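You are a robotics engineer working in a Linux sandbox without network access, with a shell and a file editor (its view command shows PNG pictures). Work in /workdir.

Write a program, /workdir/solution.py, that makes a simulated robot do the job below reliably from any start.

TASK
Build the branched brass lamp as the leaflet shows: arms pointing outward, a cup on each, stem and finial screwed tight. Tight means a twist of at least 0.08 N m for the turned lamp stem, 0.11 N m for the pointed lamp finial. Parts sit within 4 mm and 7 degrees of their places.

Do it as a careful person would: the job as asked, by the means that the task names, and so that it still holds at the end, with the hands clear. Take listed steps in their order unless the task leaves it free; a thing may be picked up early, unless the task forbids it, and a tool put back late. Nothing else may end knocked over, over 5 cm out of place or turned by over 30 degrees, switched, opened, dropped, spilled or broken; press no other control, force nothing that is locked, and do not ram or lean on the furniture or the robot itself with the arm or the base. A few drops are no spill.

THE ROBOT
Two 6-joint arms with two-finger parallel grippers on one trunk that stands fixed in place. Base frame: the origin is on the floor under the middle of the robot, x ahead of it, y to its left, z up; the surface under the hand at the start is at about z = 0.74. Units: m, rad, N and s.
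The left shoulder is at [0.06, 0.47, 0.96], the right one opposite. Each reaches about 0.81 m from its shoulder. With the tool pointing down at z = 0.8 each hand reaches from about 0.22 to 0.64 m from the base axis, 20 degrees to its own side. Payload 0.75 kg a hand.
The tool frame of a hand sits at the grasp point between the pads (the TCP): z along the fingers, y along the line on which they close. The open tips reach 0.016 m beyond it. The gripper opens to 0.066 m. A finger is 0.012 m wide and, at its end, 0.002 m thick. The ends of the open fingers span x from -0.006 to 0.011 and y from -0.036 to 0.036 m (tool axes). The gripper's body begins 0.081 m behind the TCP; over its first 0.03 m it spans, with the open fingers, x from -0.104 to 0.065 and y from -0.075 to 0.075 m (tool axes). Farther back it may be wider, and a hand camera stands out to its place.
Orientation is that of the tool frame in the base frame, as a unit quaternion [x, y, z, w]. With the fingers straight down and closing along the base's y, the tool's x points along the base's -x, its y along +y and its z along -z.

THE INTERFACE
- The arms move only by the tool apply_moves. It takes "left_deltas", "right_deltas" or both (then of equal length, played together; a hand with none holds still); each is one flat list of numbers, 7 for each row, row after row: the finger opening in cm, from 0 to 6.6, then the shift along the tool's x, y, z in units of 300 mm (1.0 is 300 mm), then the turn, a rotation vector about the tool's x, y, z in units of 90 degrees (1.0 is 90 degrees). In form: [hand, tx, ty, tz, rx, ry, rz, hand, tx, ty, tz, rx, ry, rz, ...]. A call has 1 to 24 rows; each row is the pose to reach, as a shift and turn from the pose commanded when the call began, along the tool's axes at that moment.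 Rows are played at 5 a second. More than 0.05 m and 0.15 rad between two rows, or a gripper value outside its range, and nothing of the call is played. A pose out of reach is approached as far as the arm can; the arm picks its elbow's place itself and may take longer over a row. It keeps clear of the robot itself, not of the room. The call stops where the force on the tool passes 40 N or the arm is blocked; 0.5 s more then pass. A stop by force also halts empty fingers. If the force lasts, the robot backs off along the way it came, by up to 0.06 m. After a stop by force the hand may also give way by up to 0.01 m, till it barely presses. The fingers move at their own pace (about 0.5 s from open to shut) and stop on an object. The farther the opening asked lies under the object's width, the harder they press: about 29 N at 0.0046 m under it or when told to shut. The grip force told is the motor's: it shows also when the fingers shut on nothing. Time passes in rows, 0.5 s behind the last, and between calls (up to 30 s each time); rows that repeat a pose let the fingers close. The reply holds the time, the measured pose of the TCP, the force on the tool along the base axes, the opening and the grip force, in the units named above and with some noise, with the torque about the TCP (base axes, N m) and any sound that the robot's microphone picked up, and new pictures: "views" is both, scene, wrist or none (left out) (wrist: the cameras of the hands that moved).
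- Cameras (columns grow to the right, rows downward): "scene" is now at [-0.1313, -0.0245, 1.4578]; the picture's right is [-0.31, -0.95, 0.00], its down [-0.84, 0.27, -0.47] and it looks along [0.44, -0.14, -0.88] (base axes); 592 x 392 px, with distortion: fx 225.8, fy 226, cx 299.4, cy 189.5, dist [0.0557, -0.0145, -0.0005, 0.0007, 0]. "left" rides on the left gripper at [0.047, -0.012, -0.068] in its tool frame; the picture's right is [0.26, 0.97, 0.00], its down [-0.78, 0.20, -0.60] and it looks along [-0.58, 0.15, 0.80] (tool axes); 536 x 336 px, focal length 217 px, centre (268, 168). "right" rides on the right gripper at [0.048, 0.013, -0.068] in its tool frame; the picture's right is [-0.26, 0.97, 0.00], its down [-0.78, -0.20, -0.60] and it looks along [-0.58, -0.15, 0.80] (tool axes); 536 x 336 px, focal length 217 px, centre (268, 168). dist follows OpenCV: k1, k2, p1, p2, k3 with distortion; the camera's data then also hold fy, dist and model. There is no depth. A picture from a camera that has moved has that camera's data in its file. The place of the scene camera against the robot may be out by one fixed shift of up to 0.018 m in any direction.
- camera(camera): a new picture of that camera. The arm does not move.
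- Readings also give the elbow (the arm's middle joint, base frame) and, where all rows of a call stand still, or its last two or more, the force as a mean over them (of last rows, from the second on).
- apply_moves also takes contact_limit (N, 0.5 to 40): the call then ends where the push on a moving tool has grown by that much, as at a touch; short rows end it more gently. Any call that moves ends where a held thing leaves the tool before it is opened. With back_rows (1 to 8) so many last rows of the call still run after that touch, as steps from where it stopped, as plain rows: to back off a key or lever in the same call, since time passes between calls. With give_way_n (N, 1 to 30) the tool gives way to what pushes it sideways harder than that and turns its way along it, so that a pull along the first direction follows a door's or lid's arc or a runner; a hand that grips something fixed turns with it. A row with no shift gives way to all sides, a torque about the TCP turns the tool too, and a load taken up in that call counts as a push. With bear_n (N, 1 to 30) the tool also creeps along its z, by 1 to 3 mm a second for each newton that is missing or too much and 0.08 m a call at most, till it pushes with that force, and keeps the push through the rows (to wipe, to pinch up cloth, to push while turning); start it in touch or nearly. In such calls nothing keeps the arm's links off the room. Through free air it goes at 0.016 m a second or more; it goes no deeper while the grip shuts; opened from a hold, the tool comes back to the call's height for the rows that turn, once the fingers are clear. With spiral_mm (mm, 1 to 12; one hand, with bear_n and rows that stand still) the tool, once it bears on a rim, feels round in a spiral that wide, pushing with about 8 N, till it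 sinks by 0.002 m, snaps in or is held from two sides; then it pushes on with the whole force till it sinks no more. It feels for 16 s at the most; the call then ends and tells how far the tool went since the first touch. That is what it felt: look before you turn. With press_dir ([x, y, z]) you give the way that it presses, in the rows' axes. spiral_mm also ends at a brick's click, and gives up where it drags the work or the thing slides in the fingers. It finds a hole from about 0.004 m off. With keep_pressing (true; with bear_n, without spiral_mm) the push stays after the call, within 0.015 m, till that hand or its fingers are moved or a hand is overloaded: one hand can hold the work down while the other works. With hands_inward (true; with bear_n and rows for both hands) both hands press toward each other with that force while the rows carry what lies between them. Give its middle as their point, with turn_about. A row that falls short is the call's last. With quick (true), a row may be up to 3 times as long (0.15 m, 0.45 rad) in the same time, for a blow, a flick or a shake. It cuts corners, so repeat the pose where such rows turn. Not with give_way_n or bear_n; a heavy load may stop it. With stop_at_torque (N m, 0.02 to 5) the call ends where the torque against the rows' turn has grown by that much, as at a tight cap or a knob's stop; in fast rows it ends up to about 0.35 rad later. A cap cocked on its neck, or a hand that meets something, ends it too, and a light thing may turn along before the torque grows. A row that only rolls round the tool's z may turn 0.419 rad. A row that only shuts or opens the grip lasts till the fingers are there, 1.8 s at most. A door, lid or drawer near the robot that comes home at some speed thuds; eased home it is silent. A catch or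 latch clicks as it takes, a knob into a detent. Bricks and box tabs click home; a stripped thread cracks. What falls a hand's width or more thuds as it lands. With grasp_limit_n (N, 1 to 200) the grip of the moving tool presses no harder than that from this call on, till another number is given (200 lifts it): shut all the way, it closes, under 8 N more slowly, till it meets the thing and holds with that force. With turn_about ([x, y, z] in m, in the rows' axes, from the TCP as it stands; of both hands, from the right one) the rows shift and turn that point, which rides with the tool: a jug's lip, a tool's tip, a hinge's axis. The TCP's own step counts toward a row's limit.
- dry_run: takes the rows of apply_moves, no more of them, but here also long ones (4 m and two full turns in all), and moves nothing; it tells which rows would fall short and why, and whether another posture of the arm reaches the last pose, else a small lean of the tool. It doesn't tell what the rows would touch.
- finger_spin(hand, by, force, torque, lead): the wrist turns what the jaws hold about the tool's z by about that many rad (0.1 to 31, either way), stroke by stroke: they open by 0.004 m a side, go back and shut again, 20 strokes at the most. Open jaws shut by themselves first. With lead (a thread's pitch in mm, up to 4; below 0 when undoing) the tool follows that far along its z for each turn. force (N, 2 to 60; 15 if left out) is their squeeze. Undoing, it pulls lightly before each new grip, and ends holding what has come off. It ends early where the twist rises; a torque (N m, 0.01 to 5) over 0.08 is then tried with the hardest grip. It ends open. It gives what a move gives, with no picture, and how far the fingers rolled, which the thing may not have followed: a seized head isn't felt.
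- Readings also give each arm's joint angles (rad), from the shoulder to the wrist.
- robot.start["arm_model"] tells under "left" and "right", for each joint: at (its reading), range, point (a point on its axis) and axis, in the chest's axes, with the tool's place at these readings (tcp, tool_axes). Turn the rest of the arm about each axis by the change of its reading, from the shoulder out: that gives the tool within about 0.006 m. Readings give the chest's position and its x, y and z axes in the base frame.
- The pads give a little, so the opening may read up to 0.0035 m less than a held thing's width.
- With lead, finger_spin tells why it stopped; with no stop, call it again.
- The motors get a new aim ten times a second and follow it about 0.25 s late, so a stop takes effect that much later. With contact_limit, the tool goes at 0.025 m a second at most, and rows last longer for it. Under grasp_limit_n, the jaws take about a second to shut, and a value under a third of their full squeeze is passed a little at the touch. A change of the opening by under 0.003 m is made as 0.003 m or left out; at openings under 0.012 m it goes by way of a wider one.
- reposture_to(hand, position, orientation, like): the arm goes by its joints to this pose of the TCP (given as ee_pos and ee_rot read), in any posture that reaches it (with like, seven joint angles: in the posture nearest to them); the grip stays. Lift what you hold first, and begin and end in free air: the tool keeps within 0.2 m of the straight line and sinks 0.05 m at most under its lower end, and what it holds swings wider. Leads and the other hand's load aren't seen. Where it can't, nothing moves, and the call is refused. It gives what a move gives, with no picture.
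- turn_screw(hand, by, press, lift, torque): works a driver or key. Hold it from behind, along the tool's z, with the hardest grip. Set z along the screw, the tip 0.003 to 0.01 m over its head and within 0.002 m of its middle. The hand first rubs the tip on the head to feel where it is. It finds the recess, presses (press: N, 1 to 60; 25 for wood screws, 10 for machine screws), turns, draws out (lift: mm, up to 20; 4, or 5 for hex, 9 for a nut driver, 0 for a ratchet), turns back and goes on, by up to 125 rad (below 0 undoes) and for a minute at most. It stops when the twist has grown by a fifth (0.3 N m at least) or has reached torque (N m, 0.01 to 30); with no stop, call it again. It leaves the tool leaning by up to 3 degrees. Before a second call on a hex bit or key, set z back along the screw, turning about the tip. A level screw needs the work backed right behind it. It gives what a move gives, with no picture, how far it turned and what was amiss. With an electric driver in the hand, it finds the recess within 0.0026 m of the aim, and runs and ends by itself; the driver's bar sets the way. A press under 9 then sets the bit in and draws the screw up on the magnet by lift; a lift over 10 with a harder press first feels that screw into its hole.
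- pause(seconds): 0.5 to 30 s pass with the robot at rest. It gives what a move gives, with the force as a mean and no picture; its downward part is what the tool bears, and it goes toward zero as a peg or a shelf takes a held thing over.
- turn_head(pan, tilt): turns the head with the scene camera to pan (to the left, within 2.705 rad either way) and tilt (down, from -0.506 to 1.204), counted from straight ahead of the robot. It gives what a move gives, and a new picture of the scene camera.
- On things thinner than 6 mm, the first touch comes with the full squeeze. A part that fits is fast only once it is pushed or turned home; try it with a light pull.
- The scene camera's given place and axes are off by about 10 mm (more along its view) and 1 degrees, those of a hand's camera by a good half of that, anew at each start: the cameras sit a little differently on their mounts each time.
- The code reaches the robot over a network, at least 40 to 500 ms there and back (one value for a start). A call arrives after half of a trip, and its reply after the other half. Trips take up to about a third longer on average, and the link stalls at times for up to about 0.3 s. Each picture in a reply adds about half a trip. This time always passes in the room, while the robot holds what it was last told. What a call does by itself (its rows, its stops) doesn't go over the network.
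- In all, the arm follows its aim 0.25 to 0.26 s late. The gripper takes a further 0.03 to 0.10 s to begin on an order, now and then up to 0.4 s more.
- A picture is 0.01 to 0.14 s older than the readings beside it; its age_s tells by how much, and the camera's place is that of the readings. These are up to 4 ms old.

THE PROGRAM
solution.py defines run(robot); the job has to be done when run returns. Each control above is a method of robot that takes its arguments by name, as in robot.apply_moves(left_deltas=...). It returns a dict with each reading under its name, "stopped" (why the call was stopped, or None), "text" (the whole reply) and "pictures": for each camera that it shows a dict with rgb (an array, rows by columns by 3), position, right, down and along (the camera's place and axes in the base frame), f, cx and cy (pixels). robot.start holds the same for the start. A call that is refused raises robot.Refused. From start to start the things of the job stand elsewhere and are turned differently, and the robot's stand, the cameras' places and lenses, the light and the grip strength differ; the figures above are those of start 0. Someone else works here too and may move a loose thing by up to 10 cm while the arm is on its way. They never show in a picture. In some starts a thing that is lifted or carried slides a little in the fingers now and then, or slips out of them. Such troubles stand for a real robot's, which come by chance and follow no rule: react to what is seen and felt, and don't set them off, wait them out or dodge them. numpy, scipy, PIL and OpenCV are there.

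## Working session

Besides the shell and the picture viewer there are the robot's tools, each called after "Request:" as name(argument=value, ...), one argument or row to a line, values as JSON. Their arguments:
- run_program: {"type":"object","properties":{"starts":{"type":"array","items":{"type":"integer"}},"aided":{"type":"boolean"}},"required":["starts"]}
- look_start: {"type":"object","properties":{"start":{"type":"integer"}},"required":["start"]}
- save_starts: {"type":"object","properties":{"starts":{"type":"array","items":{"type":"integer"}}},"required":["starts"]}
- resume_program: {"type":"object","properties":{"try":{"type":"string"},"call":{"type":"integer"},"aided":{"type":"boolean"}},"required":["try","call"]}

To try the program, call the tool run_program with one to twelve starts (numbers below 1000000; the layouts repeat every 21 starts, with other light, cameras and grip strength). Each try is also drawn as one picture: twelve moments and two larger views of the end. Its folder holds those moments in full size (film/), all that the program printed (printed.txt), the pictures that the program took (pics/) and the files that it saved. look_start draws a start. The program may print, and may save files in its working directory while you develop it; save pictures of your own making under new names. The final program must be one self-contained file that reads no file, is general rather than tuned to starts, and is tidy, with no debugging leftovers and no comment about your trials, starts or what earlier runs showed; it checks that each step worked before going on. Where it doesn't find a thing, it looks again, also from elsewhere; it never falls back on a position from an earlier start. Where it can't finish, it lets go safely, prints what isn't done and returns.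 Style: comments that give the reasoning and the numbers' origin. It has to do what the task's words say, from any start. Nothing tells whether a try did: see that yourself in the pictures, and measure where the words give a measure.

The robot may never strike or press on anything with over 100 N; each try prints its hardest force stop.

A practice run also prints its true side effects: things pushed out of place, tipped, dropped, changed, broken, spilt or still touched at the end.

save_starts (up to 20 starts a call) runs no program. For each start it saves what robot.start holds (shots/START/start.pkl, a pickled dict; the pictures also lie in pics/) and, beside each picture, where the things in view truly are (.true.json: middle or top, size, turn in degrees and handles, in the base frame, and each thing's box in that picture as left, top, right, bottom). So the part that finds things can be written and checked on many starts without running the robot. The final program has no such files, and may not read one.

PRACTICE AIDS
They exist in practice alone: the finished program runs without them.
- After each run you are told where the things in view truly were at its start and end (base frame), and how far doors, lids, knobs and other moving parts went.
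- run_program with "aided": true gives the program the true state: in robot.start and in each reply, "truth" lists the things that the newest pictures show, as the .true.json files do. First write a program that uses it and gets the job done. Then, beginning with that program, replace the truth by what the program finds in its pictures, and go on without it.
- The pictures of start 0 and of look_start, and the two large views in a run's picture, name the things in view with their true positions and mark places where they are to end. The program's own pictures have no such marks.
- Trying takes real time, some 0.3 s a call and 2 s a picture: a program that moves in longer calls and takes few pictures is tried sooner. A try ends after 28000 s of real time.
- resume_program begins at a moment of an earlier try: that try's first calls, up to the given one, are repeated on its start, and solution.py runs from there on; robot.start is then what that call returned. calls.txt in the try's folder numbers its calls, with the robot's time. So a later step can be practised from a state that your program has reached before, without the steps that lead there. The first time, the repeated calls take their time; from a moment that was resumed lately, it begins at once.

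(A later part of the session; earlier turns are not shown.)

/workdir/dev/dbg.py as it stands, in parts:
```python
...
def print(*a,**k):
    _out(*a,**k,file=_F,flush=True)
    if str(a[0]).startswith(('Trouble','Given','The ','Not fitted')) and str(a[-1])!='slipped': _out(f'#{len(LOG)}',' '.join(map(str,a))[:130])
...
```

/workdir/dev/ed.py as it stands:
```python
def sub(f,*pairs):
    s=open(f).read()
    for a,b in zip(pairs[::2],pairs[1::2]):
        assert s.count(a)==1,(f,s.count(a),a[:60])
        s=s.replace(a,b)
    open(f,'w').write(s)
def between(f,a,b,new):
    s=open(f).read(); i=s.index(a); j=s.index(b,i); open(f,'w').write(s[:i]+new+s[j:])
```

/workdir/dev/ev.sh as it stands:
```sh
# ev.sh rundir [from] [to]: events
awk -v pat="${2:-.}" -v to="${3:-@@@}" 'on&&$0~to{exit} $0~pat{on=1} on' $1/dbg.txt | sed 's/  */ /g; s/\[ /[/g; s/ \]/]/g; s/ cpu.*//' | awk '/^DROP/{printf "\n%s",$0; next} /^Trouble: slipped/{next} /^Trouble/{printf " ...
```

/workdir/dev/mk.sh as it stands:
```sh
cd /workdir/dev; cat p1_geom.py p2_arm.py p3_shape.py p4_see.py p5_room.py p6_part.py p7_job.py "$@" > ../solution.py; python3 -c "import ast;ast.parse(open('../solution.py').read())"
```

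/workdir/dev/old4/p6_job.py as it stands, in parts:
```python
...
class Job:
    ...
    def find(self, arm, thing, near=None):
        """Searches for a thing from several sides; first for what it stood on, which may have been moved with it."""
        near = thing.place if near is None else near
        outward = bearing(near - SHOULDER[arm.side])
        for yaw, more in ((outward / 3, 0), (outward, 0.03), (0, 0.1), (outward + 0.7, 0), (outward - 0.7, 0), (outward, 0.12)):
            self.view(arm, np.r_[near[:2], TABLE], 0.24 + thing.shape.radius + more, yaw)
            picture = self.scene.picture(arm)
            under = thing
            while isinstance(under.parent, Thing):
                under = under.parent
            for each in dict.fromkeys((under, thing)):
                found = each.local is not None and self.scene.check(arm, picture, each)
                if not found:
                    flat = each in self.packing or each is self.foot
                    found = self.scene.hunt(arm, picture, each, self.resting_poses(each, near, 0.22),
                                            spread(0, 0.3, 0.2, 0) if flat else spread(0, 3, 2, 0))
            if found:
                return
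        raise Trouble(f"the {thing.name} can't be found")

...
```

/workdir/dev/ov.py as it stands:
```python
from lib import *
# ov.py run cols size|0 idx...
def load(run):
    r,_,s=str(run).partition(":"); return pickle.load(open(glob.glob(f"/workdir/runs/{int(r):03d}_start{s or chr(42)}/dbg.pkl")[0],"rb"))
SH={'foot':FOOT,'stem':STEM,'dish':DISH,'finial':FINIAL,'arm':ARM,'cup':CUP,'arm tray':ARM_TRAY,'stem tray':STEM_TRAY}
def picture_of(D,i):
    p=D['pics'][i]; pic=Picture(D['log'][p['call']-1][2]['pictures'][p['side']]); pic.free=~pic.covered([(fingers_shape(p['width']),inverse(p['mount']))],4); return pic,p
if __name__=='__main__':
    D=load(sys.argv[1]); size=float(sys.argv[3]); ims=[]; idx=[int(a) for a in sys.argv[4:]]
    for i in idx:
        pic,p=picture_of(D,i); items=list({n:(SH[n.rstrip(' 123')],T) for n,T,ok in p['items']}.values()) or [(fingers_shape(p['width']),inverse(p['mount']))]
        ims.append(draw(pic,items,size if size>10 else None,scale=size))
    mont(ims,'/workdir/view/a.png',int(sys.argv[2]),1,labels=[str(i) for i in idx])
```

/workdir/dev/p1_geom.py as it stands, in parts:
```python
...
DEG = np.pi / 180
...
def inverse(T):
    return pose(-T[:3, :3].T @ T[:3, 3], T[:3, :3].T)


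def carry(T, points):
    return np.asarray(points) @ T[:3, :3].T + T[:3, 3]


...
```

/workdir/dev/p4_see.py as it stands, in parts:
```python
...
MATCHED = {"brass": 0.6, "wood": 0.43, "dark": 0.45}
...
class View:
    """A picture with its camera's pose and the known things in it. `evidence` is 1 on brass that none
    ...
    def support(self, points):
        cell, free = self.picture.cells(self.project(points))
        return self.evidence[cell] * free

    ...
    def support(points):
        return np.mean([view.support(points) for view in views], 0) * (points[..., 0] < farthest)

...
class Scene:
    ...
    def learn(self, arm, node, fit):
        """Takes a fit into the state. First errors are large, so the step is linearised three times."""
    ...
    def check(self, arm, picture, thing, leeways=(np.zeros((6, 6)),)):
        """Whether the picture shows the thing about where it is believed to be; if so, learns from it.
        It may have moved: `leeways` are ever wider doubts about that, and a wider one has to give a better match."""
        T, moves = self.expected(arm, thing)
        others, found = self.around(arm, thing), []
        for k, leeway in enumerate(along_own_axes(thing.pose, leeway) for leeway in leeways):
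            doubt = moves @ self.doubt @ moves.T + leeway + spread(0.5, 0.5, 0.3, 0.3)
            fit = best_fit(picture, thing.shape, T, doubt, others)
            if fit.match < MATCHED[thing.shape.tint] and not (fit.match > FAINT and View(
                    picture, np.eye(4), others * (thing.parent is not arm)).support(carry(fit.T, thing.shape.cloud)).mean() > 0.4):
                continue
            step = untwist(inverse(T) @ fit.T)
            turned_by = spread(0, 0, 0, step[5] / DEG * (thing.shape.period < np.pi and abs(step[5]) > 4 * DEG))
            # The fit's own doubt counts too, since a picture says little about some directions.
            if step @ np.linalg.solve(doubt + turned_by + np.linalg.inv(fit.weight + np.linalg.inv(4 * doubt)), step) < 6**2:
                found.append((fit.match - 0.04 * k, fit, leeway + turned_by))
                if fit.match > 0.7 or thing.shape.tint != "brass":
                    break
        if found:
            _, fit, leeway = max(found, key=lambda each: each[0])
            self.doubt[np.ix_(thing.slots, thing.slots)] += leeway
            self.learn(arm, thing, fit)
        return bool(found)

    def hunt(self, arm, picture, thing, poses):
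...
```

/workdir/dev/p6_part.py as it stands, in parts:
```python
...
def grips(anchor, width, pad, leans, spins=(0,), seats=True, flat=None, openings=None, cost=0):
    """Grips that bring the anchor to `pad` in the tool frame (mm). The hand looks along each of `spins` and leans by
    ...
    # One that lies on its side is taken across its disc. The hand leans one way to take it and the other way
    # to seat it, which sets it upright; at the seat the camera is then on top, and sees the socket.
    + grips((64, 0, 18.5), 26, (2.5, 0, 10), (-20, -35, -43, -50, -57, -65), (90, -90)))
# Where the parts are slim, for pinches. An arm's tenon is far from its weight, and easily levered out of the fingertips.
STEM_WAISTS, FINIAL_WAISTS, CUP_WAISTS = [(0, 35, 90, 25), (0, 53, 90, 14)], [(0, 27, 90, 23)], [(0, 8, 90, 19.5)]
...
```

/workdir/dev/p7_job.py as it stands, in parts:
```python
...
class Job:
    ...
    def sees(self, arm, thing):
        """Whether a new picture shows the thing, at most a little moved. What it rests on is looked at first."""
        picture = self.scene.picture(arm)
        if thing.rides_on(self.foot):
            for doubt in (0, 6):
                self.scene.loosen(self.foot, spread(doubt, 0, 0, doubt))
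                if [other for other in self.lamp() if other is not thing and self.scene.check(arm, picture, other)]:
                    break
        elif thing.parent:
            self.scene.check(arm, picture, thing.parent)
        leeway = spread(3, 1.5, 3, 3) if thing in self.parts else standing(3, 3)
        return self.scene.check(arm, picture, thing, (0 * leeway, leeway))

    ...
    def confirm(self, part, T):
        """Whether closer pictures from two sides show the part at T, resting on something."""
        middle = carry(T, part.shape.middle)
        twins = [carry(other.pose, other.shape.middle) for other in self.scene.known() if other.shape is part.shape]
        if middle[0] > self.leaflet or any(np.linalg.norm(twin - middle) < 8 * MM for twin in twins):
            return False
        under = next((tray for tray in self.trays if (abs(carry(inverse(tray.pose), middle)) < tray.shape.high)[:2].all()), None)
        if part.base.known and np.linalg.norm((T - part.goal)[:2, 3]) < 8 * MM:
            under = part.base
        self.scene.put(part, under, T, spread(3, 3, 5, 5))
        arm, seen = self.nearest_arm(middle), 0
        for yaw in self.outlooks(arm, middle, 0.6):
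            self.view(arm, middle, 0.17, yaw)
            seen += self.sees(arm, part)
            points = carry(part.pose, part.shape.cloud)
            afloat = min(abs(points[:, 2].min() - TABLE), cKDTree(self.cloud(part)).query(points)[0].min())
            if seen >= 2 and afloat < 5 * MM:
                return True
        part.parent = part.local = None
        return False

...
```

```bash
cd /workdir/dev; python3 - <<'E'
from ed import *
sub('p6_part.py','''    # to seat it, which sets it upright; at the seat the camera is then on top, and sees the socket.
    + grips((64, 0, 18.5), 26, (2.5, 0, 10), (-20, -35, -43, -50, -57, -65), (90, -90)))''',
'''    # to seat it, which sets it upright; at the seat the camera is then on top, and sees the socket.
    # The pictures say little about how it hangs in this grip, so it jams more easily.
    + grips((64, 0, 18.5), 26, (2.5, 0, 10), (-20, -35, -43, -50, -57, -65), (90, -90), cost=45))''')
E
grep -n -B3 "Trouble: the cup 1 wasn't" ../runs/038_start17/dbg.txt | head -5; grep -n "check cup 1 NO" ../runs/038_start17/dbg.txt ../runs/038_start16/dbg.txt | cut -c1-140 | head -50; cat sum.sh
```

```text
1396-#879 pic287 r t2258 at[ 289.1 -304.2  769.8] w65.9 F[0.8, 1.5, 2.4] 
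1397-     check cup 1 NO m0.78 n233 d[  8.1  -4.7   1.8 -11.5 -11.7   0.7]
1398-== #881 recover cpu230
1399:Trouble: the cup 1 wasn't where it was expected
--
../runs/038_start17/dbg.txt:908:     check cup 1 NO m0.00 n0 d[0. 0. 0. 0. 0. 0.]
../runs/038_start17/dbg.txt:957:     check cup 1 NO m0.00 n0 d[0. 0. 0. 0. 0. 0.]
../runs/038_start17/dbg.txt:962:     check cup 1 NO m0.00 n0 d[0. 0. 0. 0. 0. 0.]
../runs/038_start17/dbg.txt:1274:     check cup 1 NO m0.51 n84 d[-12.1   9.9   1.   10.    1.7  -4.7]
../runs/038_start17/dbg.txt:1276:     check cup 1 NO m0.44 n165 d[ 0.8  3.1  2.3 11.2  5.2 -4.9]
../runs/038_start17/dbg.txt:1278:     check cup 1 NO m0.51 n148 d[-3.8  7.7  1.4 10.8  5.1 -2.8]
../runs/038_start17/dbg.txt:1281:     check cup 1 NO m0.50 n50 d[ -0.5  -0.9  -8.3   0.6 -10.5  -8. ]
../runs/038_start17/dbg.txt:1283:     check cup 1 NO m0.46 n66 d[-7.6  9.9 -2.   6.3 -2.2  6.3]
../runs/038_start17/dbg.txt:1285:     check cup 1 NO m0.47 n80 d[ 1.8  6.7 -8.3 -7.   3.3  5.2]
../runs/038_start17/dbg.txt:1288:     check cup 1 NO m0.47 n68 d[ -6.   -6.3  -0.7 -12.7  15.2  -9.1]
../runs/038_start17/dbg.txt:1290:     check cup 1 NO m0.54 n62 d[  3.9  -1.5   2.7   1.8 -13.9  -1.2]
../runs/038_start17/dbg.txt:1292:     check cup 1 NO m0.55 n117 d[-1.1 -8.8  3.5 11.7 -1.4 -3. ]
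../runs/038_start17/dbg.txt:1370:     check cup 1 NO m0.41 n41 d[ 2.3 -7.7 -6.1 13.5 -3.9  4.1]
../runs/038_start17/dbg.txt:1372:     check cup 1 NO m0.42 n58 d[-2.9 -1.1 -2.8 -9.8  3.9 -3.2]
../runs/038_start17/dbg.txt:1374:     check cup 1 NO m0.42 n133 d[ 0.5 -7.5  0.2 -1.3  1.5 -5.9]
../runs/038_start17/dbg.txt:1397:     check cup 1 NO m0.78 n233 d[  8.1  -4.7   1.8 -11.5 -11.7   0.7]
../runs/038_start17/dbg.txt:1487:     check cup 1 NO m0.46 n130 d[ 0.7 -3.7 -8.   1.8 -4.6  3.4]
../runs/038_start17/dbg.txt:1489:     check cup 1 NO m0.49 n142 d[ 1.2 -4.1 -4.3 -7.9  1.2 -2.6]
../runs/038_start17/dbg.txt:1491:     check cup 1 NO m0.49 n129 d[  5.7  -4.9  -3.6  -6.6 -12.7   1.6]
../runs/038_start17/dbg.txt:1513:     check cup 1 NO m0.51 n79 d[  4.3  15.9  -9.3   5.6 -16.7   0.7]
../runs/038_start17/dbg.txt:1517:     check cup 1 NO m0.47 n128 d[-2.3  4.2 -4.3 -0.9 -5.5 -3. ]
../runs/038_start17/dbg.txt:1580:     check cup 1 NO m0.58 n142 d[-15.6   3.6   5.    3.7   0.8   1.6]
../runs/038_start17/dbg.txt:1588:     check cup 1 NO m0.50 n226 d[ -6.8  -3.6   1.6 -11.5   4.8  -1.8]
../runs/038_start17/dbg.txt:1600:     check cup 1 NO m0.46 n75 d[ 5.8  6.1 -2.7 -1.1 -7.5 -4.4]
../runs/038_start17/dbg.txt:1632:     check cup 1 NO m0.58 n67 d[10.3  3.1  0.2 -0.5 -8.8 -7.1]
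../runs/038_start17/dbg.txt:1634:     check cup 1 NO m0.56 n76 d[ 8.   3.4  0.4  1.1 -4.8  0.8]
../runs/038_start17/dbg.txt:1637:     check cup 1 NO m0.74 n85 d[ 10.  -20.4  -7.3  -5.3 -14.3   0.5]
../runs/038_start17/dbg.txt:1645:     check cup 1 NO m0.50 n88 d[ 5.5 -0.3 -1.   8.4 -3.6  1.8]
../runs/038_start17/dbg.txt:1657:     check cup 1 NO m0.54 n45 d[-7.2 -0.1  0.1 -8.7 -1.3  4.5]
../runs/038_start17/dbg.txt:1659:     check cup 1 NO m0.57 n72 d[ 0.2 -7.7 -1.5  7.6  9.5 -2.4]
../runs/038_start17/dbg.txt:1672:     check cup 1 NO m0.50 n73 d[-8.5  0.9 -3.6  6.4  5.4  8.9]
../runs/038_start17/dbg.txt:1674:     check cup 1 NO m0.59 n84 d[-7.6  5.  -2.2  1.3  0.9 -1.5]
../runs/038_start17/dbg.txt:1683:     check cup 1 NO m0.56 n227 d[-0.8  7.  -5.6  7.   4.  -6. ]
../runs/038_start16/dbg.txt:434:     check cup 1 NO m0.56 n57 d[ 0.1  0.1 -0.6 -0.  -0.   0.1]
../runs/038_start16/dbg.txt:671:     check cup 1 NO m0.00 n0 d[0. 0. 0. 0. 0. 0.]
../runs/038_start16/dbg.txt:903:     check cup 1 NO m0.58 n251 d[-0.6  0.4 -0.2  1.3 -0.1 -0.6]
../runs/038_start16/dbg.txt:947:     check cup 1 NO m0.55 n251 d[-0.6  0.7  0.2  1.4 -0.1  0.3]
../runs/038_start16/dbg.txt:991:     check cup 1 NO m0.60 n255 d[-0.4  0.6  0.3 -0.7  0.4  0.8]
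../runs/038_start16/dbg.txt:1035:     check cup 1 NO m0.56 n273 d[-0.2  0.   0.6 -0.2  1.1 -2.7]
../runs/038_start16/dbg.txt:1068:     check cup 1 NO m0.60 n159 d[-0.3 -0.7  1.   1.1  0.4  0.3]
../runs/038_start16/dbg.txt:1082:     check cup 1 NO m0.60 n257 d[-1.1 -0.1  0.1 -0.7 -0.1 -1.4]
../runs/038_start16/dbg.txt:1126:     check cup 1 NO m0.56 n257 d[-0.4 -1.1 -0.3 -1.  -1.1 -0.8]
# sum.sh file from-pattern [to-pattern]: compact view
awk -v pat="$2" -v to="${3:-@@@}" 'on&&$0~to{exit} $0~pat{on=1} on' $1 | grep -v "NO m0.00" | sed 's/  */ /g; s/\[ /[/g; s/ \]/]/g' | awk '/^#[0-9]+ pic/{f=$0; sub(/.*F\[/,"",f); sub(/\].*/,"",f); gsub(/\.[0-9]/,"",f); printf "\n%s %s F%s", $1,$2,f; first=1; next} /^ (check|hunt)/{ if(first||$0~/ NO /){sub(/^ check/,""); sub(/ n[0-9]+ d\[[^]]*\]/,""); if($0~/SEAT/) sub(/ err\[[^]]*\]/,""); printf " |%s",$0}; first=0; next} {printf "\n%s",$0}' | cut -c1-130
```

```bash
cd /workdir/dev; cat > t12.py <<'E'
from sv import *
# support of all brass checks, by outcome
for run in sys.argv[1].split(','):
    D=load(run); r,s=run.split(':'); L=open(f'/workdir/runs/{int(r):03d}_start{s}/dbg.txt').read().split('\n'); i=None
    import re
    for k,l in enumerate(L):
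        m=re.match(r'#\d+ pic(\d+)',l)
        if m: i=int(m.group(1))
        m=re.match(r'\s+check (.*?) (NO|ok) m([\d.]+) n(\d+) d\[(.*?)\]',l)
        if m and 'tray' not in m.group(1) and .47<=float(m.group(3))<=.6 and int(m.group(4))>100:
            name=m.group(1); pic,p=picture_of(D,i); back=inverse(p['cam'])
            T=[U for n,U,ok in p['items'] if n==name][-1]; sh=SH[name.rstrip(' 123')]
            O=[(SH[n.rstrip(' 123')],back@U) for n,U in p['known'].items() if n!=name]
            sup=View(pic,np.eye(4),O).support(carry(T,sh.cloud)).mean()
            tr=[x for x in D['log'][p['call']-1][2].get('truth') or [] if {'stem':'turned','arm':'curved'}.get(name.rstrip(' 123'),name.rstrip(' 123')) in x['name']]
            e=min([(np.linalg.norm(carry(p['cam']@T,sh.middle)-x['centre'])*1e3,x['tilt']) for x in tr],default=(999,0))
            print(run,i,name,m.group(2),m.group(3),m.group(4),f'sup{sup:.2f} err{e[0]:.0f} tilt {e[1]}/{np.arccos(np.clip((p["cam"]@T)[2,2],-1,1))/DEG:.0f}','held' if p['width']<.06 and name!='foot' else '')
E
python3 t12.py 38:16,38:17,38:19 | grep -v foot
```

```text
38:16 184 cup 1 NO 0.58 251 sup0.47 err1 tilt 45/46 
38:16 189 cup 1 ok 0.60 161 sup0.57 err4 tilt 45/45 
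38:16 192 cup 1 NO 0.55 251 sup0.49 err2 tilt 45/46 
38:16 200 cup 1 NO 0.60 255 sup0.50 err2 tilt 45/46 
38:16 208 cup 1 NO 0.56 273 sup0.49 err2 tilt 45/48 
38:16 213 cup 1 NO 0.60 159 sup0.59 err4 tilt 45/45 
38:16 217 cup 1 NO 0.60 257 sup0.44 err3 tilt 45/46 
38:16 225 cup 1 NO 0.56 257 sup0.50 err2 tilt 45/46 
38:17 261 cup 1 NO 0.51 148 sup0.40 err225 tilt 180/61 
38:17 267 cup 1 NO 0.55 117 sup0.54 err16 tilt 180/53 
38:17 310 cup 1 NO 0.49 142 sup0.48 err13 tilt 180/33 
38:17 311 cup 1 NO 0.49 129 sup0.48 err13 tilt 180/32 
38:17 323 cup 1 NO 0.47 128 sup0.70 err300 tilt 0/79 
38:17 339 cup 1 NO 0.58 142 sup0.76 err292 tilt 0/125 
38:17 342 cup 1 NO 0.50 226 sup0.89 err300 tilt 0/124 
38:17 382 cup 1 NO 0.56 227 sup0.46 err312 tilt 0/119 
38:19 224 cup 2 NO 0.54 151 sup0.78 err11 tilt 0/46 
38:19 269 cup 3 ok 0.55 173 sup0.78 err2 tilt 63/67 
38:19 271 cup 3 ok 0.59 279 sup0.81 err2 tilt 63/65 
38:19 300 cup 3 ok 0.60 156 sup0.59 err2 tilt 64/67 
```

```bash
cd /workdir/dev; python3 - <<'E'
from ed import *
sub('p4_see.py',
'''        """Whether the picture shows the thing about where it is believed to be; if so, learns from it.
''','''        """If the picture shows the thing about where it is believed to be, learns from it and gives the match, else 0.
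''',
'''        if found:
            _, fit, leeway = max(found, key=lambda each: each[0])
            self.doubt[np.ix_(thing.slots, thing.slots)] += leeway
            self.learn(arm, thing, fit)
        return bool(found)
''','''        if not found:
            return 0
        _, fit, leeway = max(found, key=lambda each: each[0])
        self.doubt[np.ix_(thing.slots, thing.slots)] += leeway
        self.learn(arm, thing, fit)
        return fit.match
''')
sub('p7_job.py',
'''        """Whether a new picture shows the thing, at most a little moved. What it rests on is looked at first."""''',
'''        """How well a new picture shows the thing, at most a little moved. What it rests on is looked at first."""''',
'''            seen += self.sees(arm, part)
''','''            seen += self.sees(arm, part) >= MATCHED["brass"]  # a wrong turn of the same part may match faintly
''')
E
python3 t3.py "arm 2" 10 1; sh mk.sh dbg.py e18.py; python3 -c "import ast;ast.parse(open('../solution.py').read())"
```

```text
[335. 114.] tilt84 : l c118 g30 41/43>S 0.7s
[322. 120.] tilt84 : l c133 g[64.  0. 18.] 0/6>T l c114 g37 25/65>S 5.7s
[556. 180.] tilt84 tray: l c157 g[64.  0. 18.] 0/6>T l c121 g30 47/43>S 4.8s
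[330. 114.] tilt84 : l c142 g[30.  0.  8.] 0/6>T l c121 g30 47/43>S 6.3s
[306. 143.] tilt84 : l c140 g[64.  0. 18.] 0/6>T l c121 g30 47/43>S 6.3s
[331. 156.] tilt84 : l c113 g35 27/57>S 0.6s
[435.  66.] tilt84 : l c111 g35 27/57>S 0.4s
[377.  77.] tilt84 : r c113 g28 49/35>S 0.7s
[406.  59.] tilt84 : l c142 g[30.  0.  8.] 0/6>T l c121 g30 47/43>S 6.9s
[324.  97.] tilt84 : l c139 g[30.  0.  8.] 0/6>T l c118 g33 40/50>S 6.3s
arm 2 10 of 10
```

Request:
run_program(
  starts=[0,1,2,5],
  aided=true,
)

```text
start 0: the program ran to its end; ended at 1552 s after 615 calls; force stops 0; side effects: lamp stem was dropped, not set down; lamp arm was dropped, not set down; lamp cup was dropped, not set down; lamp arm was dropped, not set down; picture: runs/039_start0/film.png
truly, at the start (base frame, m): brass lamp foot middle [0.445, -0.034, 0.783], turned -77.0 degrees; curved lamp arm middle [0.526, 0.252, 0.773], turned 3.0 degrees; small lamp cup middle [0.426, 0.254, 0.76], turned -87.0 degrees; curved lamp arm middle [0.529, 0.197, 0.773], turned 3.0 degrees; small lamp cup middle [0.429, 0.192, 0.76], turned -87.0 degrees; curved lamp arm middle [0.531, 0.142, 0.773], turned 3.0 degrees; small lamp cup middle [0.432, 0.131, 0.76], turned -87.0 degrees; five-spout lamp dish middle [0.441, -0.259, 0.756], turned -94.0 degrees; turned lamp stem middle [0.543, -0.225, 0.795], turned -94.0 degrees; pointed lamp finial middle [0.538, -0.305, 0.772], turned -94.0 degrees; lamp arm tray middle [0.489, 0.195, 0.753], turned -87.0 degrees; lamp stem tray middle [0.483, -0.262, 0.748], turned -94.0 degrees
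truly, at the end (base frame, m): 
#37 Trouble: the right arm was stopped: stopped in row 6 (right hand): the held thing left the tool; the commanded pose is now the mea
#94 Trouble: the fingers closed to 20.2 mm on the stem
#243 Trouble: the fingers closed to 0.0 mm on the arm 1
#389 Trouble: the arm 2 wasn't where it was expected
#565 Trouble: no hand can take the cup 1 as it lies
#575 Trouble: no hand can take the cup 1 as it lies
#585 Trouble: the right hand has no free way to [ 0.2 -0.1  0.8]
#595 Trouble: no hand can take the cup 1 as it lies
#605 Trouble: no hand can take the cup 1 as it lies
#615 Trouble: no hand can take the cup 1 as it lies
]>DROPS[part.name.rstrip(' 123')]+4: raise SystemError('too many searches')
                                                      ^^^^^^^^^^^^^^^^^^^^^^^^^^^^^^^^^^^^^^
SystemError: too many searches

start 1: the program ran to its end; ended at 1062 s after 442 calls; force stops 0; side effects: none; picture: runs/039_start1/film.png
truly, at the start (base frame, m): brass lamp foot middle [0.444, -0.23, 0.783], turned -107.0 degrees; curved lamp arm middle [0.537, 0.065, 0.773], turned -5.0 degrees; small lamp cup middle [0.439, 0.081, 0.76], turned -95.0 degrees; curved lamp arm middle [0.532, 0.01, 0.773], turned -5.0 degrees; small lamp cup middle [0.433, 0.019, 0.76], turned -95.0 degrees; curved lamp arm middle [0.527, -0.045, 0.773], turned -5.0 degrees; small lamp cup middle [0.427, -0.042, 0.76], turned -95.0 degrees; five-spout lamp dish middle [0.451, -0.421, 0.756], turned -90.0 degrees; turned lamp stem middle [0.552, -0.381, 0.795], turned -90.0 degrees; pointed lamp finial middle [0.551, -0.461, 0.772], turned -90.0 degrees; lamp arm tray middle [0.493, 0.014, 0.753], turned -95.0 degrees; lamp stem tray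 middle [0.493, -0.421, 0.748], turned -90.0 degrees
truly, at the end (base frame, m): brass lamp foot middle [0.291, 0.01, 0.783], turned -79.0 degrees; curved lamp arm middle [0.307, -0.248, 0.749], turned 37.0 degrees; small lamp cup middle [0.413, 0.214, 0.76], turned -85.0 degrees; curved lamp arm middle [0.519, 0.154, 0.773], turned 3.0 degrees; small lamp cup middle [0.396, 0.138, 0.764], turned -114.0 degrees; curved lamp arm middle [0.521, 0.099, 0.773], turned 3.0 degrees; small lamp cup middle [0.424, 0.089, 0.76], turned -88.0 degrees; five-spout lamp dish middle [0.45, -0.422, 0.756], turned -90.0 degrees; turned lamp stem middle [0.291, 0.01, 0.866], turned -51.0 degrees; pointed lamp finial middle [0.55, -0.462, 0.772], turned -90.0 degrees; lamp stem tray middle [0.492, -0.422, 0.748], turned -90.0 degrees; branched lamp leaflet middle [0.742, -0.204, 0.873], turned -93.0 degrees; lamp arm tray middle [0.479, 0.152, 0.753], turned -87.0 degrees; rosewood cloth box middle [0.517, 0.615, 0.768], turned -90.0 degrees
#215 Trouble: the fingers closed to 0.0 mm on the arm 1
#235 Trouble: the fingers closed to 0.0 mm on the arm 1
#256 Trouble: the fingers closed to 0.0 mm on the arm 1
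#377 Trouble: the arm 1 wasn't where it was expected
#415 Trouble: the right arm was stopped: stopped in row 6 (right hand): the held thing left the tool; the commanded pose is now the mea
]>DROPS[part.name.rstrip(' 123')]+4: raise SystemError('too many searches')
                                                      ^^^^^^^^^^^^^^^^^^^^^^^^^^^^^^^^^^^^^^
SystemError: too many searches

start 2: the program ran to its end; ended at 3160 s after 1404 calls; force stops 0; side effects: lamp finial was dropped, not set down; lamp cup was dropped, not set down; lamp cup was dropped, not set down; lamp arm was dropped, not set down; picture: runs/039_start2/film.png
truly, at the start (base frame, m): brass lamp foot middle [0.501, -0.017, 0.783], turned -114.0 degrees; curved lamp arm middle [0.586, 0.269, 0.773], turned -5.0 degrees; small lamp cup middle [0.487, 0.284, 0.76], turned -95.0 degrees; curved lamp arm middle [0.581, 0.214, 0.773], turned -5.0 degrees; small lamp cup middle [0.482, 0.222, 0.76], turned -95.0 degrees; curved lamp arm middle [0.577, 0.16, 0.773], turned -5.0 degrees; small lamp cup middle [0.477, 0.161, 0.76], turned -95.0 degrees; five-spout lamp dish middle [0.493, -0.259, 0.756], turned -71.0 degrees; turned lamp stem middle [0.575, -0.189, 0.795], turned -71.0 degrees; pointed lamp finial middle [0.6, -0.265, 0.772], turned -71.0 degrees; lamp arm tray middle [0.542, 0.217, 0.753], turned -95.0 degrees
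truly, at the end (base frame, m): brass lamp foot middle [0.283, 0.014, 0.783], turned -82.0 degrees; curved lamp arm middle [0.262, -0.04, 0.821], turned -112.0 degrees; small lamp cup middle [0.251, -0.067, 0.849], turned 165.0 degrees; curved lamp arm middle [0.247, 0.06, 0.821], turned 128.0 degrees; small lamp cup middle [0.229, 0.083, 0.849], turned -166.0 degrees; curved lamp arm middle [0.341, 0.023, 0.821], turned 8.0 degrees; small lamp cup middle [0.37, 0.027, 0.849], turned -148.0 degrees; five-spout lamp dish middle [0.284, 0.015, 0.894], turned -42.0 degrees; turned lamp stem middle [0.283, 0.014, 0.866], turned -76.0 degrees; pointed lamp finial middle [0.283, 0.014, 0.932], turned 72.0 degrees; lamp stem tray middle [0.533, -0.245, 0.748], turned -72.0 degrees; lamp arm tray middle [0.534, 0.221, 0.753], turned -96.0 degrees
#615 Trouble: the arm 3 doesn't go onto its seat
#724 Trouble: the cup 1 has slipped out of the fingers
#740 Trouble: the left hand can't reach [0.5 0.  0.8]
#781 Trouble: the cup 1 wasn't where it was expected
#1074 Trouble: the cup 3 wasn't where it was expected
#1404 The lamp is built.

start 5: the program ran to its end; ended at 1626 s after 695 calls; force stops 1, the hardest at 40 N; side effects: lamp cup was dropped, not set down; lamp arm was dropped, not set down; lamp arm was dropped, not set down; lamp cup was dropped, not set down; picture: runs/039_start5/film.png
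truly, at the start (base frame, m): brass lamp foot middle [0.449, -0.22, 0.783], turned -69.0 degrees; curved lamp arm middle [0.535, 0.05, 0.773], turned -10.0 degrees; small lamp cup middle [0.438, 0.075, 0.76], turned -100.0 degrees; curved lamp arm middle [0.525, -0.004, 0.773], turned -10.0 degrees; small lamp cup middle [0.427, 0.014, 0.76], turned -100.0 degrees; curved lamp arm middle [0.515, -0.058, 0.773], turned -10.0 degrees; small lamp cup middle [0.416, -0.046, 0.76], turned -100.0 degrees; five-spout lamp dish middle [0.442, -0.467, 0.756], turned -66.0 degrees; turned lamp stem middle [0.517, -0.389, 0.795], turned -66.0 degrees; pointed lamp finial middle [0.55, -0.462, 0.772], turned -66.0 degrees; lamp arm tray middle [0.486, 0.003, 0.753], turned -100.0 degrees; lamp stem tray middle [0.481, -0.449, 0.748], turned -66.0 degrees; branched lamp leaflet middle [0.752, -0.228, 0.873], turned -87.0 degrees
truly, at the end (base frame, m): brass lamp foot middle [0.284, 0.014, 0.783], turned -82.0 degrees; curved lamp arm middle [0.263, -0.04, 0.821], turned -112.0 degrees; small lamp cup middle [0.252, -0.067, 0.849], turned 9.0 degrees; curved lamp arm middle [0.248, 0.06, 0.821], turned 128.0 degrees; small lamp cup middle [0.207, -0.016, 0.755], turned -34.0 degrees; curved lamp arm middle [0.342, 0.023, 0.821], turned 8.0 degrees; small lamp cup middle [0.408, 0.086, 0.76], turned -87.0 degrees; five-spout lamp dish middle [0.441, -0.467, 0.756], turned -65.0 degrees; turned lamp stem middle [0.284, 0.014, 0.866], turned 37.0 degrees; pointed lamp finial middle [0.549, -0.462, 0.772], turned -65.0 degrees; lamp arm tray middle [0.466, 0.15, 0.753], turned -87.0 degrees; rosewood cloth box middle [0.517, 0.615, 0.768], turned -90.0 degrees
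#300 Trouble: the left arm was stopped: stopped in row 6 (left hand): the force on the tool passed its limit at 40 N (the readings are 
#529 Trouble: the right hand has no free way to [ 0.2 -0.   0.9]
#530 Trouble: the right hand has no free way to [ 0.2 -0.   0.9]
#594 Trouble: no hand can take the cup 2 as it lies
#608 Trouble: no hand can take the cup 2 as it lies
#618 Trouble: no hand can take the cup 2 as it lies
#647 Trouble: the fingers closed to 0.0 mm on the cup 2
#681 Trouble: the fingers closed to 0.0 mm on the cup 2
#695 Trouble: no hand can take the cup 2 as it lies
]>DROPS[part.name.rstrip(' 123')]+4: raise SystemError('too many searches')
                                                      ^^^^^^^^^^^^^^^^^^^^^^^^^^^^^^^^^^^^^^
SystemError: too many searches
```

```bash
cd /workdir/dev; for s in 0 1 2 5; do echo "--$s"; sh ev.sh ../runs/039_start$s | cut -c1-600; done; sh sum.sh ../runs/039_start1/dbg.txt "#19[0-9] search" "#23[0-9] recover"
```

```text
--0
 slide#26 ( #37 apply_moves stopped in row 6 (right hand): the held thi) !the right arm was stopped: stopped in row 6 (rig {right cost1 grip0 1/0 S} ( #51 apply_moves heard: thud)
DROP stem at [458.1 -126.1 869.] search#55 slide#72 {right cost107 grip[0. 0. 53.] 30/61 T tilt0} !the fingers closed to 20.2 mm on the stem search#97 {right cost84 grip[0. 0. 35.] 45/46 T tilt0} {right cost1 grip0 1/0 S} screw#156 {left cost11 grip0 1/0 S}
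DROP arm 1 at [437.3 125.1 975.8] search#225 {left cost198 grip[64. 0. 18.] 45/1 T tilt90} !the fingers closed to 0.0 mm on the arm 1 search#246 {left cost196 grip[64. 0. 18.] 30/13 T tilt90} {left cost115 grip29 48/35 S} {left cost6 grip0 0/0 S}
DROP arm 2 at [462.9 199.9 901.9] search#326 {left cost89 grip27 30/20 S} !the arm 2 wasn't where it was expected search#389 {left cost157 grip[30. 0. 8.] 15/10 T tilt90} {left cost117 grip28 48/35 S} {left cost10 grip0 0/0 S}
DROP arm 3 at [493.1 141.3 871.7] search#472 {left cost114 grip28 37/35 S} {left cost7 grip1 6/4 S} ( #550 apply_moves heard: thud)
DROP cup 1 at [206.6 -71.7 910.1] search#554 NONE !no hand can take the cup 1 as it lies search#565 NONE !no hand can take the cup 1 as it lies search#575 {right cost448 grip30 44/53 T tilt90} !the right hand has no free way to [0.2 -0.1 0.8] search#585 NONE !no hand can take the cup 1 as it lies search#595 NONE !no hand can take the cup 1 as it lies search#605 NONE !no hand can take the cup 1 as it lies
--1
 slide#26 slide#41 slide#59 {right cost1 grip0 1/0 S}
DROP stem at [316.7 -82.6 828.8] search#93 {right cost0 grip0 0/0 S} screw#133 {left cost10 grip0 1/0 S} ( #193 apply_moves heard: thud)
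DROP arm 1 at [441. 145.5 968.7] search#197 {left cost204 grip[64. 0. 18.] 15/54 T tilt16} !the fingers closed to 0.0 mm on the arm 1 search#218 {left cost272 grip[64. 0. 18.] 45/43 T tilt16} !the fingers closed to 0.0 mm on the arm 1 search#238 {left cost261 grip[64. 0. 18.] 45/43 T tilt16} !the fingers closed to 0.0 mm on the arm 1 search#259 {left cost232 grip[30. 0. 8.] 15/17 T tilt90} {left cost87 grip[64. 0. 18.] 45/42 T tilt16} {right cost92 grip27 25/20 S} !the arm 1 wasn't where it was expected search#377 {right cost78 grip[64. 0. 18.] 30/39 T tilt16} {right cost9 grip0 15/0 S} ( #415
DROP arm 1 at [439.3 -204.4 871.5]
--2
 slide#26 slide#43 slide#64 {right cost0 grip0 0/0 S} ( #94 apply_moves heard: thud)
DROP stem at [371.9 -61.4 860.] search#98 {left cost72 grip29 46/45 T tilt0} {left cost1 grip0 1/0 S} screw#164 {left cost11 grip0 1/0 S} ( #235 apply_moves stopped in row 4 (left hand): the held thi)
DROP arm 1 at [539.3 307.3 871.3] search#241 {left cost203 grip[64. 0. 18.] 30/23 T tilt90} {left cost117 grip29 48/35 S} {left cost6 grip0 0/0 S} ( #318 apply_moves heard: thud, thud)
DROP arm 2 at [267.2 100.8 900.1] search#322 {left cost74 grip[64. 0. 18.] 30/35 T tilt16} {left cost9 grip0 16/0 S} ( #360 apply_moves heard: thud)
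DROP arm 2 at [219.7 13.4 893.4] search#364 {left cost147 grip[64. 0. 18.] 0/9 T tilt90} {left cost112 grip28 48/35 S} {left cost10 grip0 1/0 S} ( #464 apply_moves heard: thud)
DROP arm 3 at [452.7 154.1 863.9] search#468 {left cost91 grip26 27/20 S} !the arm 3 doesn't go onto its seat {left cost7 grip0 1/2 S} ( #655 apply_moves heard: thud)
DROP cup 1 at [352.4 127. 973.5] search#659 {right cost2 grip0 1/2 S} ( #687 apply_moves heard: thud)
DROP cup 1 at [373.8 -44.7 879.] search#691 {left cost201 grip31 43/45 T tilt90} ( #724 apply_moves stopped in row 1 (left hand): the held thi) !the cup 1 has slipped out of the fingers search#727 {left cost201 grip31 45/45 T tilt90} !the left hand can't reach [0.5 0. 0.8] search#742 {left cost202 grip31 45/45 T tilt90} {left cost62 grip8 54/28 S} !the cup 1 wasn't where it was expected search#781 {left cost38 grip7 33/28 S} {left cost3 grip0 1/2 S} ( #840 apply_moves heard: thud)
DROP cup 2 at [318.1 154.8 874.8] search#844 {left cost39 grip5 43/22 S} ( #909 apply_moves heard: thud)
DROP cup 2 at [406.7 412.2 874.1] search#913 {left cost200 grip31 45/45 T tilt90} {left cost55 grip8 51/28 S} {left cost3 grip0 1/2 S}
DROP cup 3 at [351.7 24.3 877.6] search#1004 {left cost40 grip7 36/28 S}
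DROP cup 3 at [391.2 175. 828.6] search#1057 {left cost25 grip6 18/20 S} !the cup 3 wasn't where it was expected search#1074 {left cost4 grip0 3/2 S} {right cost14 grip9 0/0 S}
DROP dish at [491.2 -265.1 797.5] search#1139 {right cost14 grip9 0/0 S} {right cost1 grip0 0/0 S} ( #1226 apply_moves heard: thud)
DROP finial at [580.5 -289.5 927.5] search#1230 {right cost264 grip[0. 0. 27.] 5/5 T tilt90} {right cost74 grip20 31/60 T tilt0} {right cost1 grip0 1/0 S} screw#1303 slide#1379 review#1398
--5
 slide#26 slide#45 {right cost1 grip0 1/0 S}
DROP stem at [493.7 -371.2 778.3] search#79 {right cost243 grip34 4/3 T tilt90} {right cost66 grip18 44/45 T tilt0} {right cost1 grip0 0/0 S} screw#152 {left cost11 grip0 1/0 S} ( #212 apply_moves heard: thud)
DROP arm 1 at [338.1 22. 965.1] search#216 {right cost124 grip31 40/43 S} {left cost6 grip0 0/0 S}
DROP arm 2 at [236.4 5.7 897.2] search#286 {left cost284 grip[64. 0. 18.] 30/55 T tilt16} ( #300 apply_moves stopped in row 6 (left hand): the force on) !the left arm was stopped: stopped in row 6 (left search#303 {left cost298 grip[64. 0. 18.] 30/38 T tilt90} {left cost9 grip0 15/0 S} ( #341 apply_moves heard: thud | stops so far: 1, the hardest)
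DROP arm 2 at [411.4 293. 903.3] search#345 {left cost112 grip37 18/65 S} {left cost10 grip0 1/0 S}
DROP arm 3 at [474.7 91.8 818.] search#412 {left cost88 grip26 22/20 S} {left cost7 grip1 7/5 S}
DROP cup 1 at [422.7 202.6 827.4] search#477 {left cost51 grip7 32/29 S} ( #503 apply_moves heard: thud | stops so far: 1, the hardest)
DROP cup 1 at [223.3 -26.9 929.8] search#507 {right cost40 grip8 33/28 S} !the right hand has no free way to [0.2 -0. 0.9] !the right hand has no free way to [0.2 -0. 0.9] {left cost2 grip0 1/2 S}
DROP cup 2 at [189.9 41.9 880.3] search#577 NONE !no hand can take the cup 2 as it lies search#594 NONE !no hand can take the cup 2 as it lies search#608 NONE !no hand can take the cup 2 as it lies search#618 {left cost230 grip9 2/2 S} !the fingers closed to 0.0 mm on the cup 2 search#650 {left cost240 grip9 3/1 S} !the fingers closed to 0.0 mm on the cup 2 search#684 NONE !no hand can take the cup 2 as it lies

== #197 search arm 1 cpu27
#199 pic56 F0, -0, 2 | arm tray ok m0.52 err[-9. 0. 0.4] tilt 0 | cup 1 NO m0.86 | cup 2 NO m0.74
#201 pic57 F7, -5, -0 | arm tray ok m0.69 err[-9.1 0.2 0.4] tilt 0 | cup 2 NO m0.80
#203 pic58 F-4, 5, 0 | arm tray ok m0.66 err[-9.2 0.2 0.4] tilt 0 | cup 2 NO m1.00
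 judged 0.92 at[443.2 154.6 754.2] tilt70
 judged 0.95 at[443.2 154.6 754.6] tilt70
 judged 0.92 at[443. 155.1 755.1] tilt71
 judged 0.78 at[444.9 156.1 754.4] tilt49
 judged 0.93 at[443. 154.6 753.9] tilt70
 judged 0.84 at[445. 156.2 754.] tilt49
 judged 0.61 at[447.3 150.1 758.1] tilt95
 judged 0.73 at[443.5 155.4 756.8] tilt41
 judged 0.52 at[453.9 149.1 751.5] tilt166
 judged 0.94 at[443.2 154.3 753.3] tilt71
== #203 confirm arm 1 cpu34
#205 pic59 F-6, 4, 1 | arm tray ok m0.58 err[-9.6 0.3 0.5] tilt 0
#207 pic60 F-5, 4, 1 | arm tray ok m0.62 err[-9.6 0.4 0.4] tilt 0
== #207 pick arm 1 cpu35
 plan 60 -> left cost204 grip[64. 0. 18.] open37 lean 15/54 to table [321. 337.9 759.5] tilt16 cpu6.7
#209 pic61 F-8, 4, 0 | arm tray ok m0.62 err[-9.6 0.4 0.4] tilt 0
#212 pic62 F0, 1, 21 | arm tray ok m0.54 err[-9.5 0.4 0.4] tilt 0
== #215 recover cpu43
Trouble: the fingers closed to 0.0 mm on the arm 1
== #218 search arm 1 cpu43
#220 pic63 F8, -5, -0 | arm tray ok m0.53 err[-9.4 0.3 0.4] tilt 0 | cup 2 NO m0.80
#222 pic64 F6, -6, -0 | arm tray ok m0.65 err[-8.4 1.9 0.3] tilt 0 | cup 2 NO m0.73
#224 pic65 F-4, 6, -0 | arm tray ok m0.68 err[-9.1 0.3 0.5] tilt 0 | cup 2 NO m0.76
 judged 0.51 at[428.3 151.1 752.2] tilt76
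 judged 0.76 at[428. 149.9 749.2] tilt75
 judged 0.55 at[436.3 150. 741.8] tilt27
 judged 0.84 at[428.2 150.8 751.9] tilt84
 judged 0.52 at[433.8 145.5 751.8] tilt170
 judged 0.56 at[433. 142.8 748.3] tilt110
 judged 0.63 at[430.1 151.4 752.4] tilt52
 judged 0.51 at[432.1 144.3 752.2] tilt51
 judged 0.82 at[428.3 151.1 752.7] tilt84
 judged 0.62 at[425.3 151.1 758.9] tilt73
 judged 0.59 at[432.7 143.4 750.4] tilt98
== #224 confirm arm 1 cpu49
#226 pic66 F2, -1, 2 | arm tray ok m0.48 err[-9.2 0.4 0.4] tilt 0
#228 pic67 F-5, 5, -0 | arm tray ok m0.62 err[-9.2 0.4 0.4] tilt 0
== #228 pick arm 1 cpu50
 plan 61 -> left cost272 grip[64. 0. 18.] open37 lean 45/43 to table [254.2 -150. 759.5] tilt16 cpu8.4
#230 pic68 F-11, 5, 1 | arm tray ok m0.54 err[-8.6 -0. 0.5] tilt 0
#232 pic69 F6, -1, 15 | arm tray ok m0.55 err[-8.8 0.1 0.4] tilt 0
```

```bash
cd /workdir/dev; python3 ov.py 39:1 3 500 58 61 62 68 69 76; grep -A8 "pic58 \|pic62 " ../runs/039_start1/dbg.txt | grep -v "m0.00" | cut -c1-150 | head -20
```

```text
#203 pic58 l t459 at[391.7 138.4 891.8] w66.0 F[-4.9, 5.4, 0.3] 
     check arm tray ok m0.66 n640 d[ 1.8  0.8 -1.1  0.  -0.   0.3] err[-9.2  0.2  0.4] tilt 0
     check arm 2 ok m0.94 n77 d[ 0.6 -0.2 -0.3  0.6  0.6 -0.5] err[-10.4   0.5  -0. ] tilt 0
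     check arm 3 ok m0.78 n77 d[ 0.7  0.1 -0.1  0.4  0.3 -0. ] err[-10.5   0.6  -0.4] tilt 0
     check cup 1 ok m0.81 n112 d[-2.8  1.6  0.   0.8  0.6  1. ] err[-7.8 -0.4  0.1] tilt 0
     check cup 2 NO m1.00 n108 d[-6.  -1.  -2.9  1.  -0.2 -6.8]
     check cup 3 ok m0.88 n110 d[ 1.4 -0.7 -1.5  0.1  0.3 -0.2] err[-9.8  1.9 -0.1] tilt 0
     judged 0.92 at[443.2 154.6 754.2] tilt70
     judged 0.95 at[443.2 154.6 754.6] tilt70
--
#212 pic62 l t494 at[457.  185.4 778.1] w36.2 F[0.1, 1.6, 21.3] 
     check arm tray ok m0.54 n388 d[ 0.7 -0.8 -0.5 -0.1  0.2  0.1] err[-9.5  0.4  0.4] tilt 0
     check arm 1 ok m0.81 n245 d[-0.2 -0.8 -0.1  0.4 -0.1  0.2] err[-8.5  1.1 -0.8] tilt 70
== #215 recover cpu43
Trouble: the fingers closed to 0.0 mm on the arm 1
== #218 search arm 1 cpu43
#220 pic63 l t510 at[441.7 170.1 890.4] w66.0 F[8.0, -5.7, -0.7] 
     check arm tray ok m0.53 n520 d[ 2.6 -0.7 -0.  -0.2 -0.3  0.1] err[-9.4  0.3  0.4] tilt 0
     check foot ok m0.78 n43 d[ 2.5  3.1  1.9  0.5 -0.1 -0.6] err[-9.   1.2  0.6] tilt 0 yaw0
```

View /workdir/view/a.png

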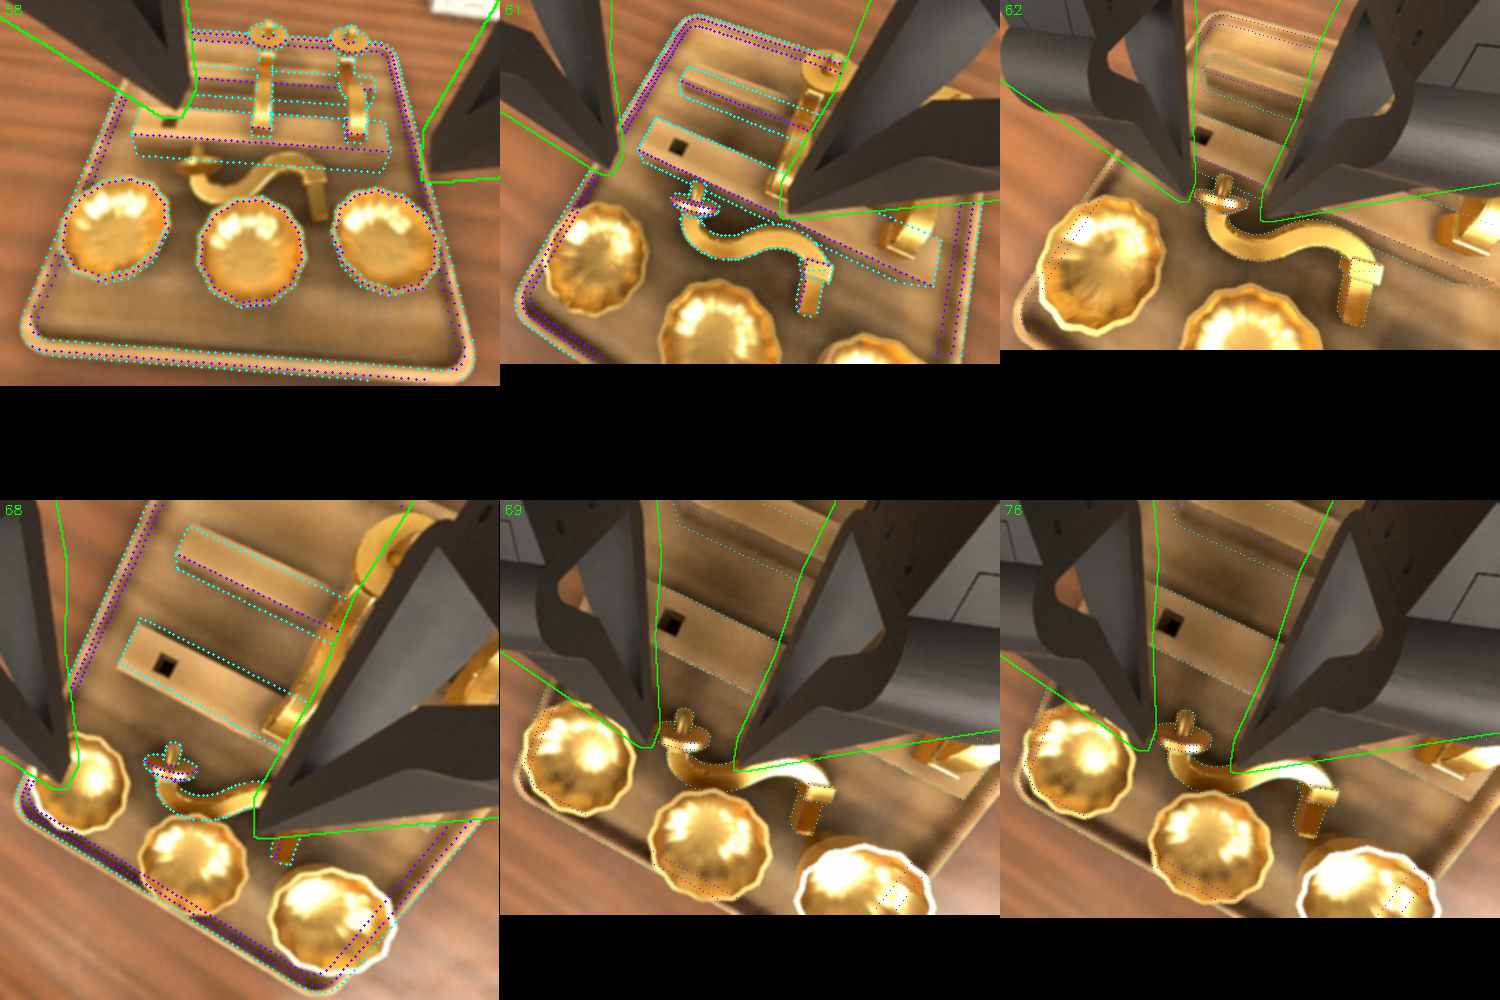

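```bash
cd /workdir/dev; cat slips.py; python3 slips.py 25 2>&1 | cut -c1-200 | tail -40
```

```text
from ov import *
import re,os
for f in sorted(glob.glob('/workdir/runs/0[2-9]*/dbg.txt')):
    if int(f.split('/')[3][:3])<int(sys.argv[1]): continue
    L=open(f).read().split('\n'); hits=[(k,l) for k,l in enumerate(L) if 'held thi' in l and 'apply_moves' in l]
    if not hits: continue
    D=pickle.load(open(f.replace('.txt','.pkl'),'rb'))
    for k,l in hits:
        n=int(l.split()[0][1:]); o=D['log'][n-1][2]; side='left' if 'left hand' in l else 'right'
        st=[x for x in L[:k] if x.startswith('==')]; pk=[x for x in st if ' pick ' in x or ' slide ' in x][-1].split()
        g=max(i for i in range(n) if D['log'][i][2][side+'_grasp_force']<5 and i<n-1); og=D['log'][g][2]
        print(f.split('/')[3],f'#{n}',' '.join(pk[3:-1]),'in',st[-1].split()[2],'at',np.array(o[side+'_ee_pos']),'from',np.array(og[side+'_ee_pos']),f"after {o['time']-og['time']:.0f}s",l.split('row')[1][:3],len(D['log'][n-1][1][side+'_deltas'])//7)
    del D
026_start1 #150 arm 1 in insert at [0.49 0.2  0.9 ] from [0.49 0.19 0.79] after 7s  4  24
028_start2 #241 arm 3 in pick at [0.56 0.2  0.82] from [0.56 0.2  0.79] after 4s  6  6
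029_start4 #398 dish in insert at [ 0.34 -0.21  0.97] from [ 0.44 -0.41  0.77] after 9s  15 24
029_start4 #416 dish in find at [ 0.4  -0.24  0.79] from [ 0.4  -0.23  0.79] after 1s  1  1
033_start3 #631 finial in screw at [0.3  0.   0.95] from [0.29 0.01 0.94] after 42s  2  2
033_start3 #884 foot in slide at [0.28 0.15 0.98] from [0.31 0.02 0.94] after 12s  6  14
033_start4 #315 cup 3 in insert at [0.41 0.11 0.91] from [0.41 0.11 0.78] after 8s  4  10
035_start4 #239 arm 3 in insert at [0.33 0.09 0.89] from [0.5  0.12 0.79] after 10s  11 11
037_start15 #473 arm 3 in deliver at [0.44 0.11 0.83] from [0.46 0.1  0.78] after 7s  3  12
037_start15 #499 arm 3 in pick at [0.45 0.09 0.78] from [0.45 0.09 0.76] after 4s  6  6
038_start16 #379 arm 2 in pick at [0.31 0.17 0.8 ] from [0.31 0.17 0.78] after 4s  6  6
038_start18 #72 foot in slide at [0.28 0.07 0.85] from [0.31 0.1  0.84] after 6s  5  13
038_start19 #224 arm 1 in pick at [0.32 0.11 0.78] from [0.32 0.11 0.76] after 4s  6  6
038_start19 #638 cup 2 in insert at [0.31 0.31 0.87] from [0.31 0.31 0.77] after 7s  4  17
038_start19 #767 cup 3 in insert at [0.39 0.05 0.91] from [0.41 0.09 0.78] after 7s  6  6
039_start0 #37 foot in slide at [ 0.28 -0.    0.86] from [ 0.44 -0.03  0.84] after 12s  6  8
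039_start1 #415 arm 1 in pick at [ 0.42 -0.22  0.81] from [ 0.42 -0.23  0.78] after 4s  6  6
039_start2 #235 arm 1 in insert at [0.55 0.32 0.9 ] from [0.55 0.32 0.79] after 7s  4  24
039_start2 #724 cup 1 in pick at [0.45 0.04 0.81] from [0.45 0.04 0.81] after 1s  1  1
```

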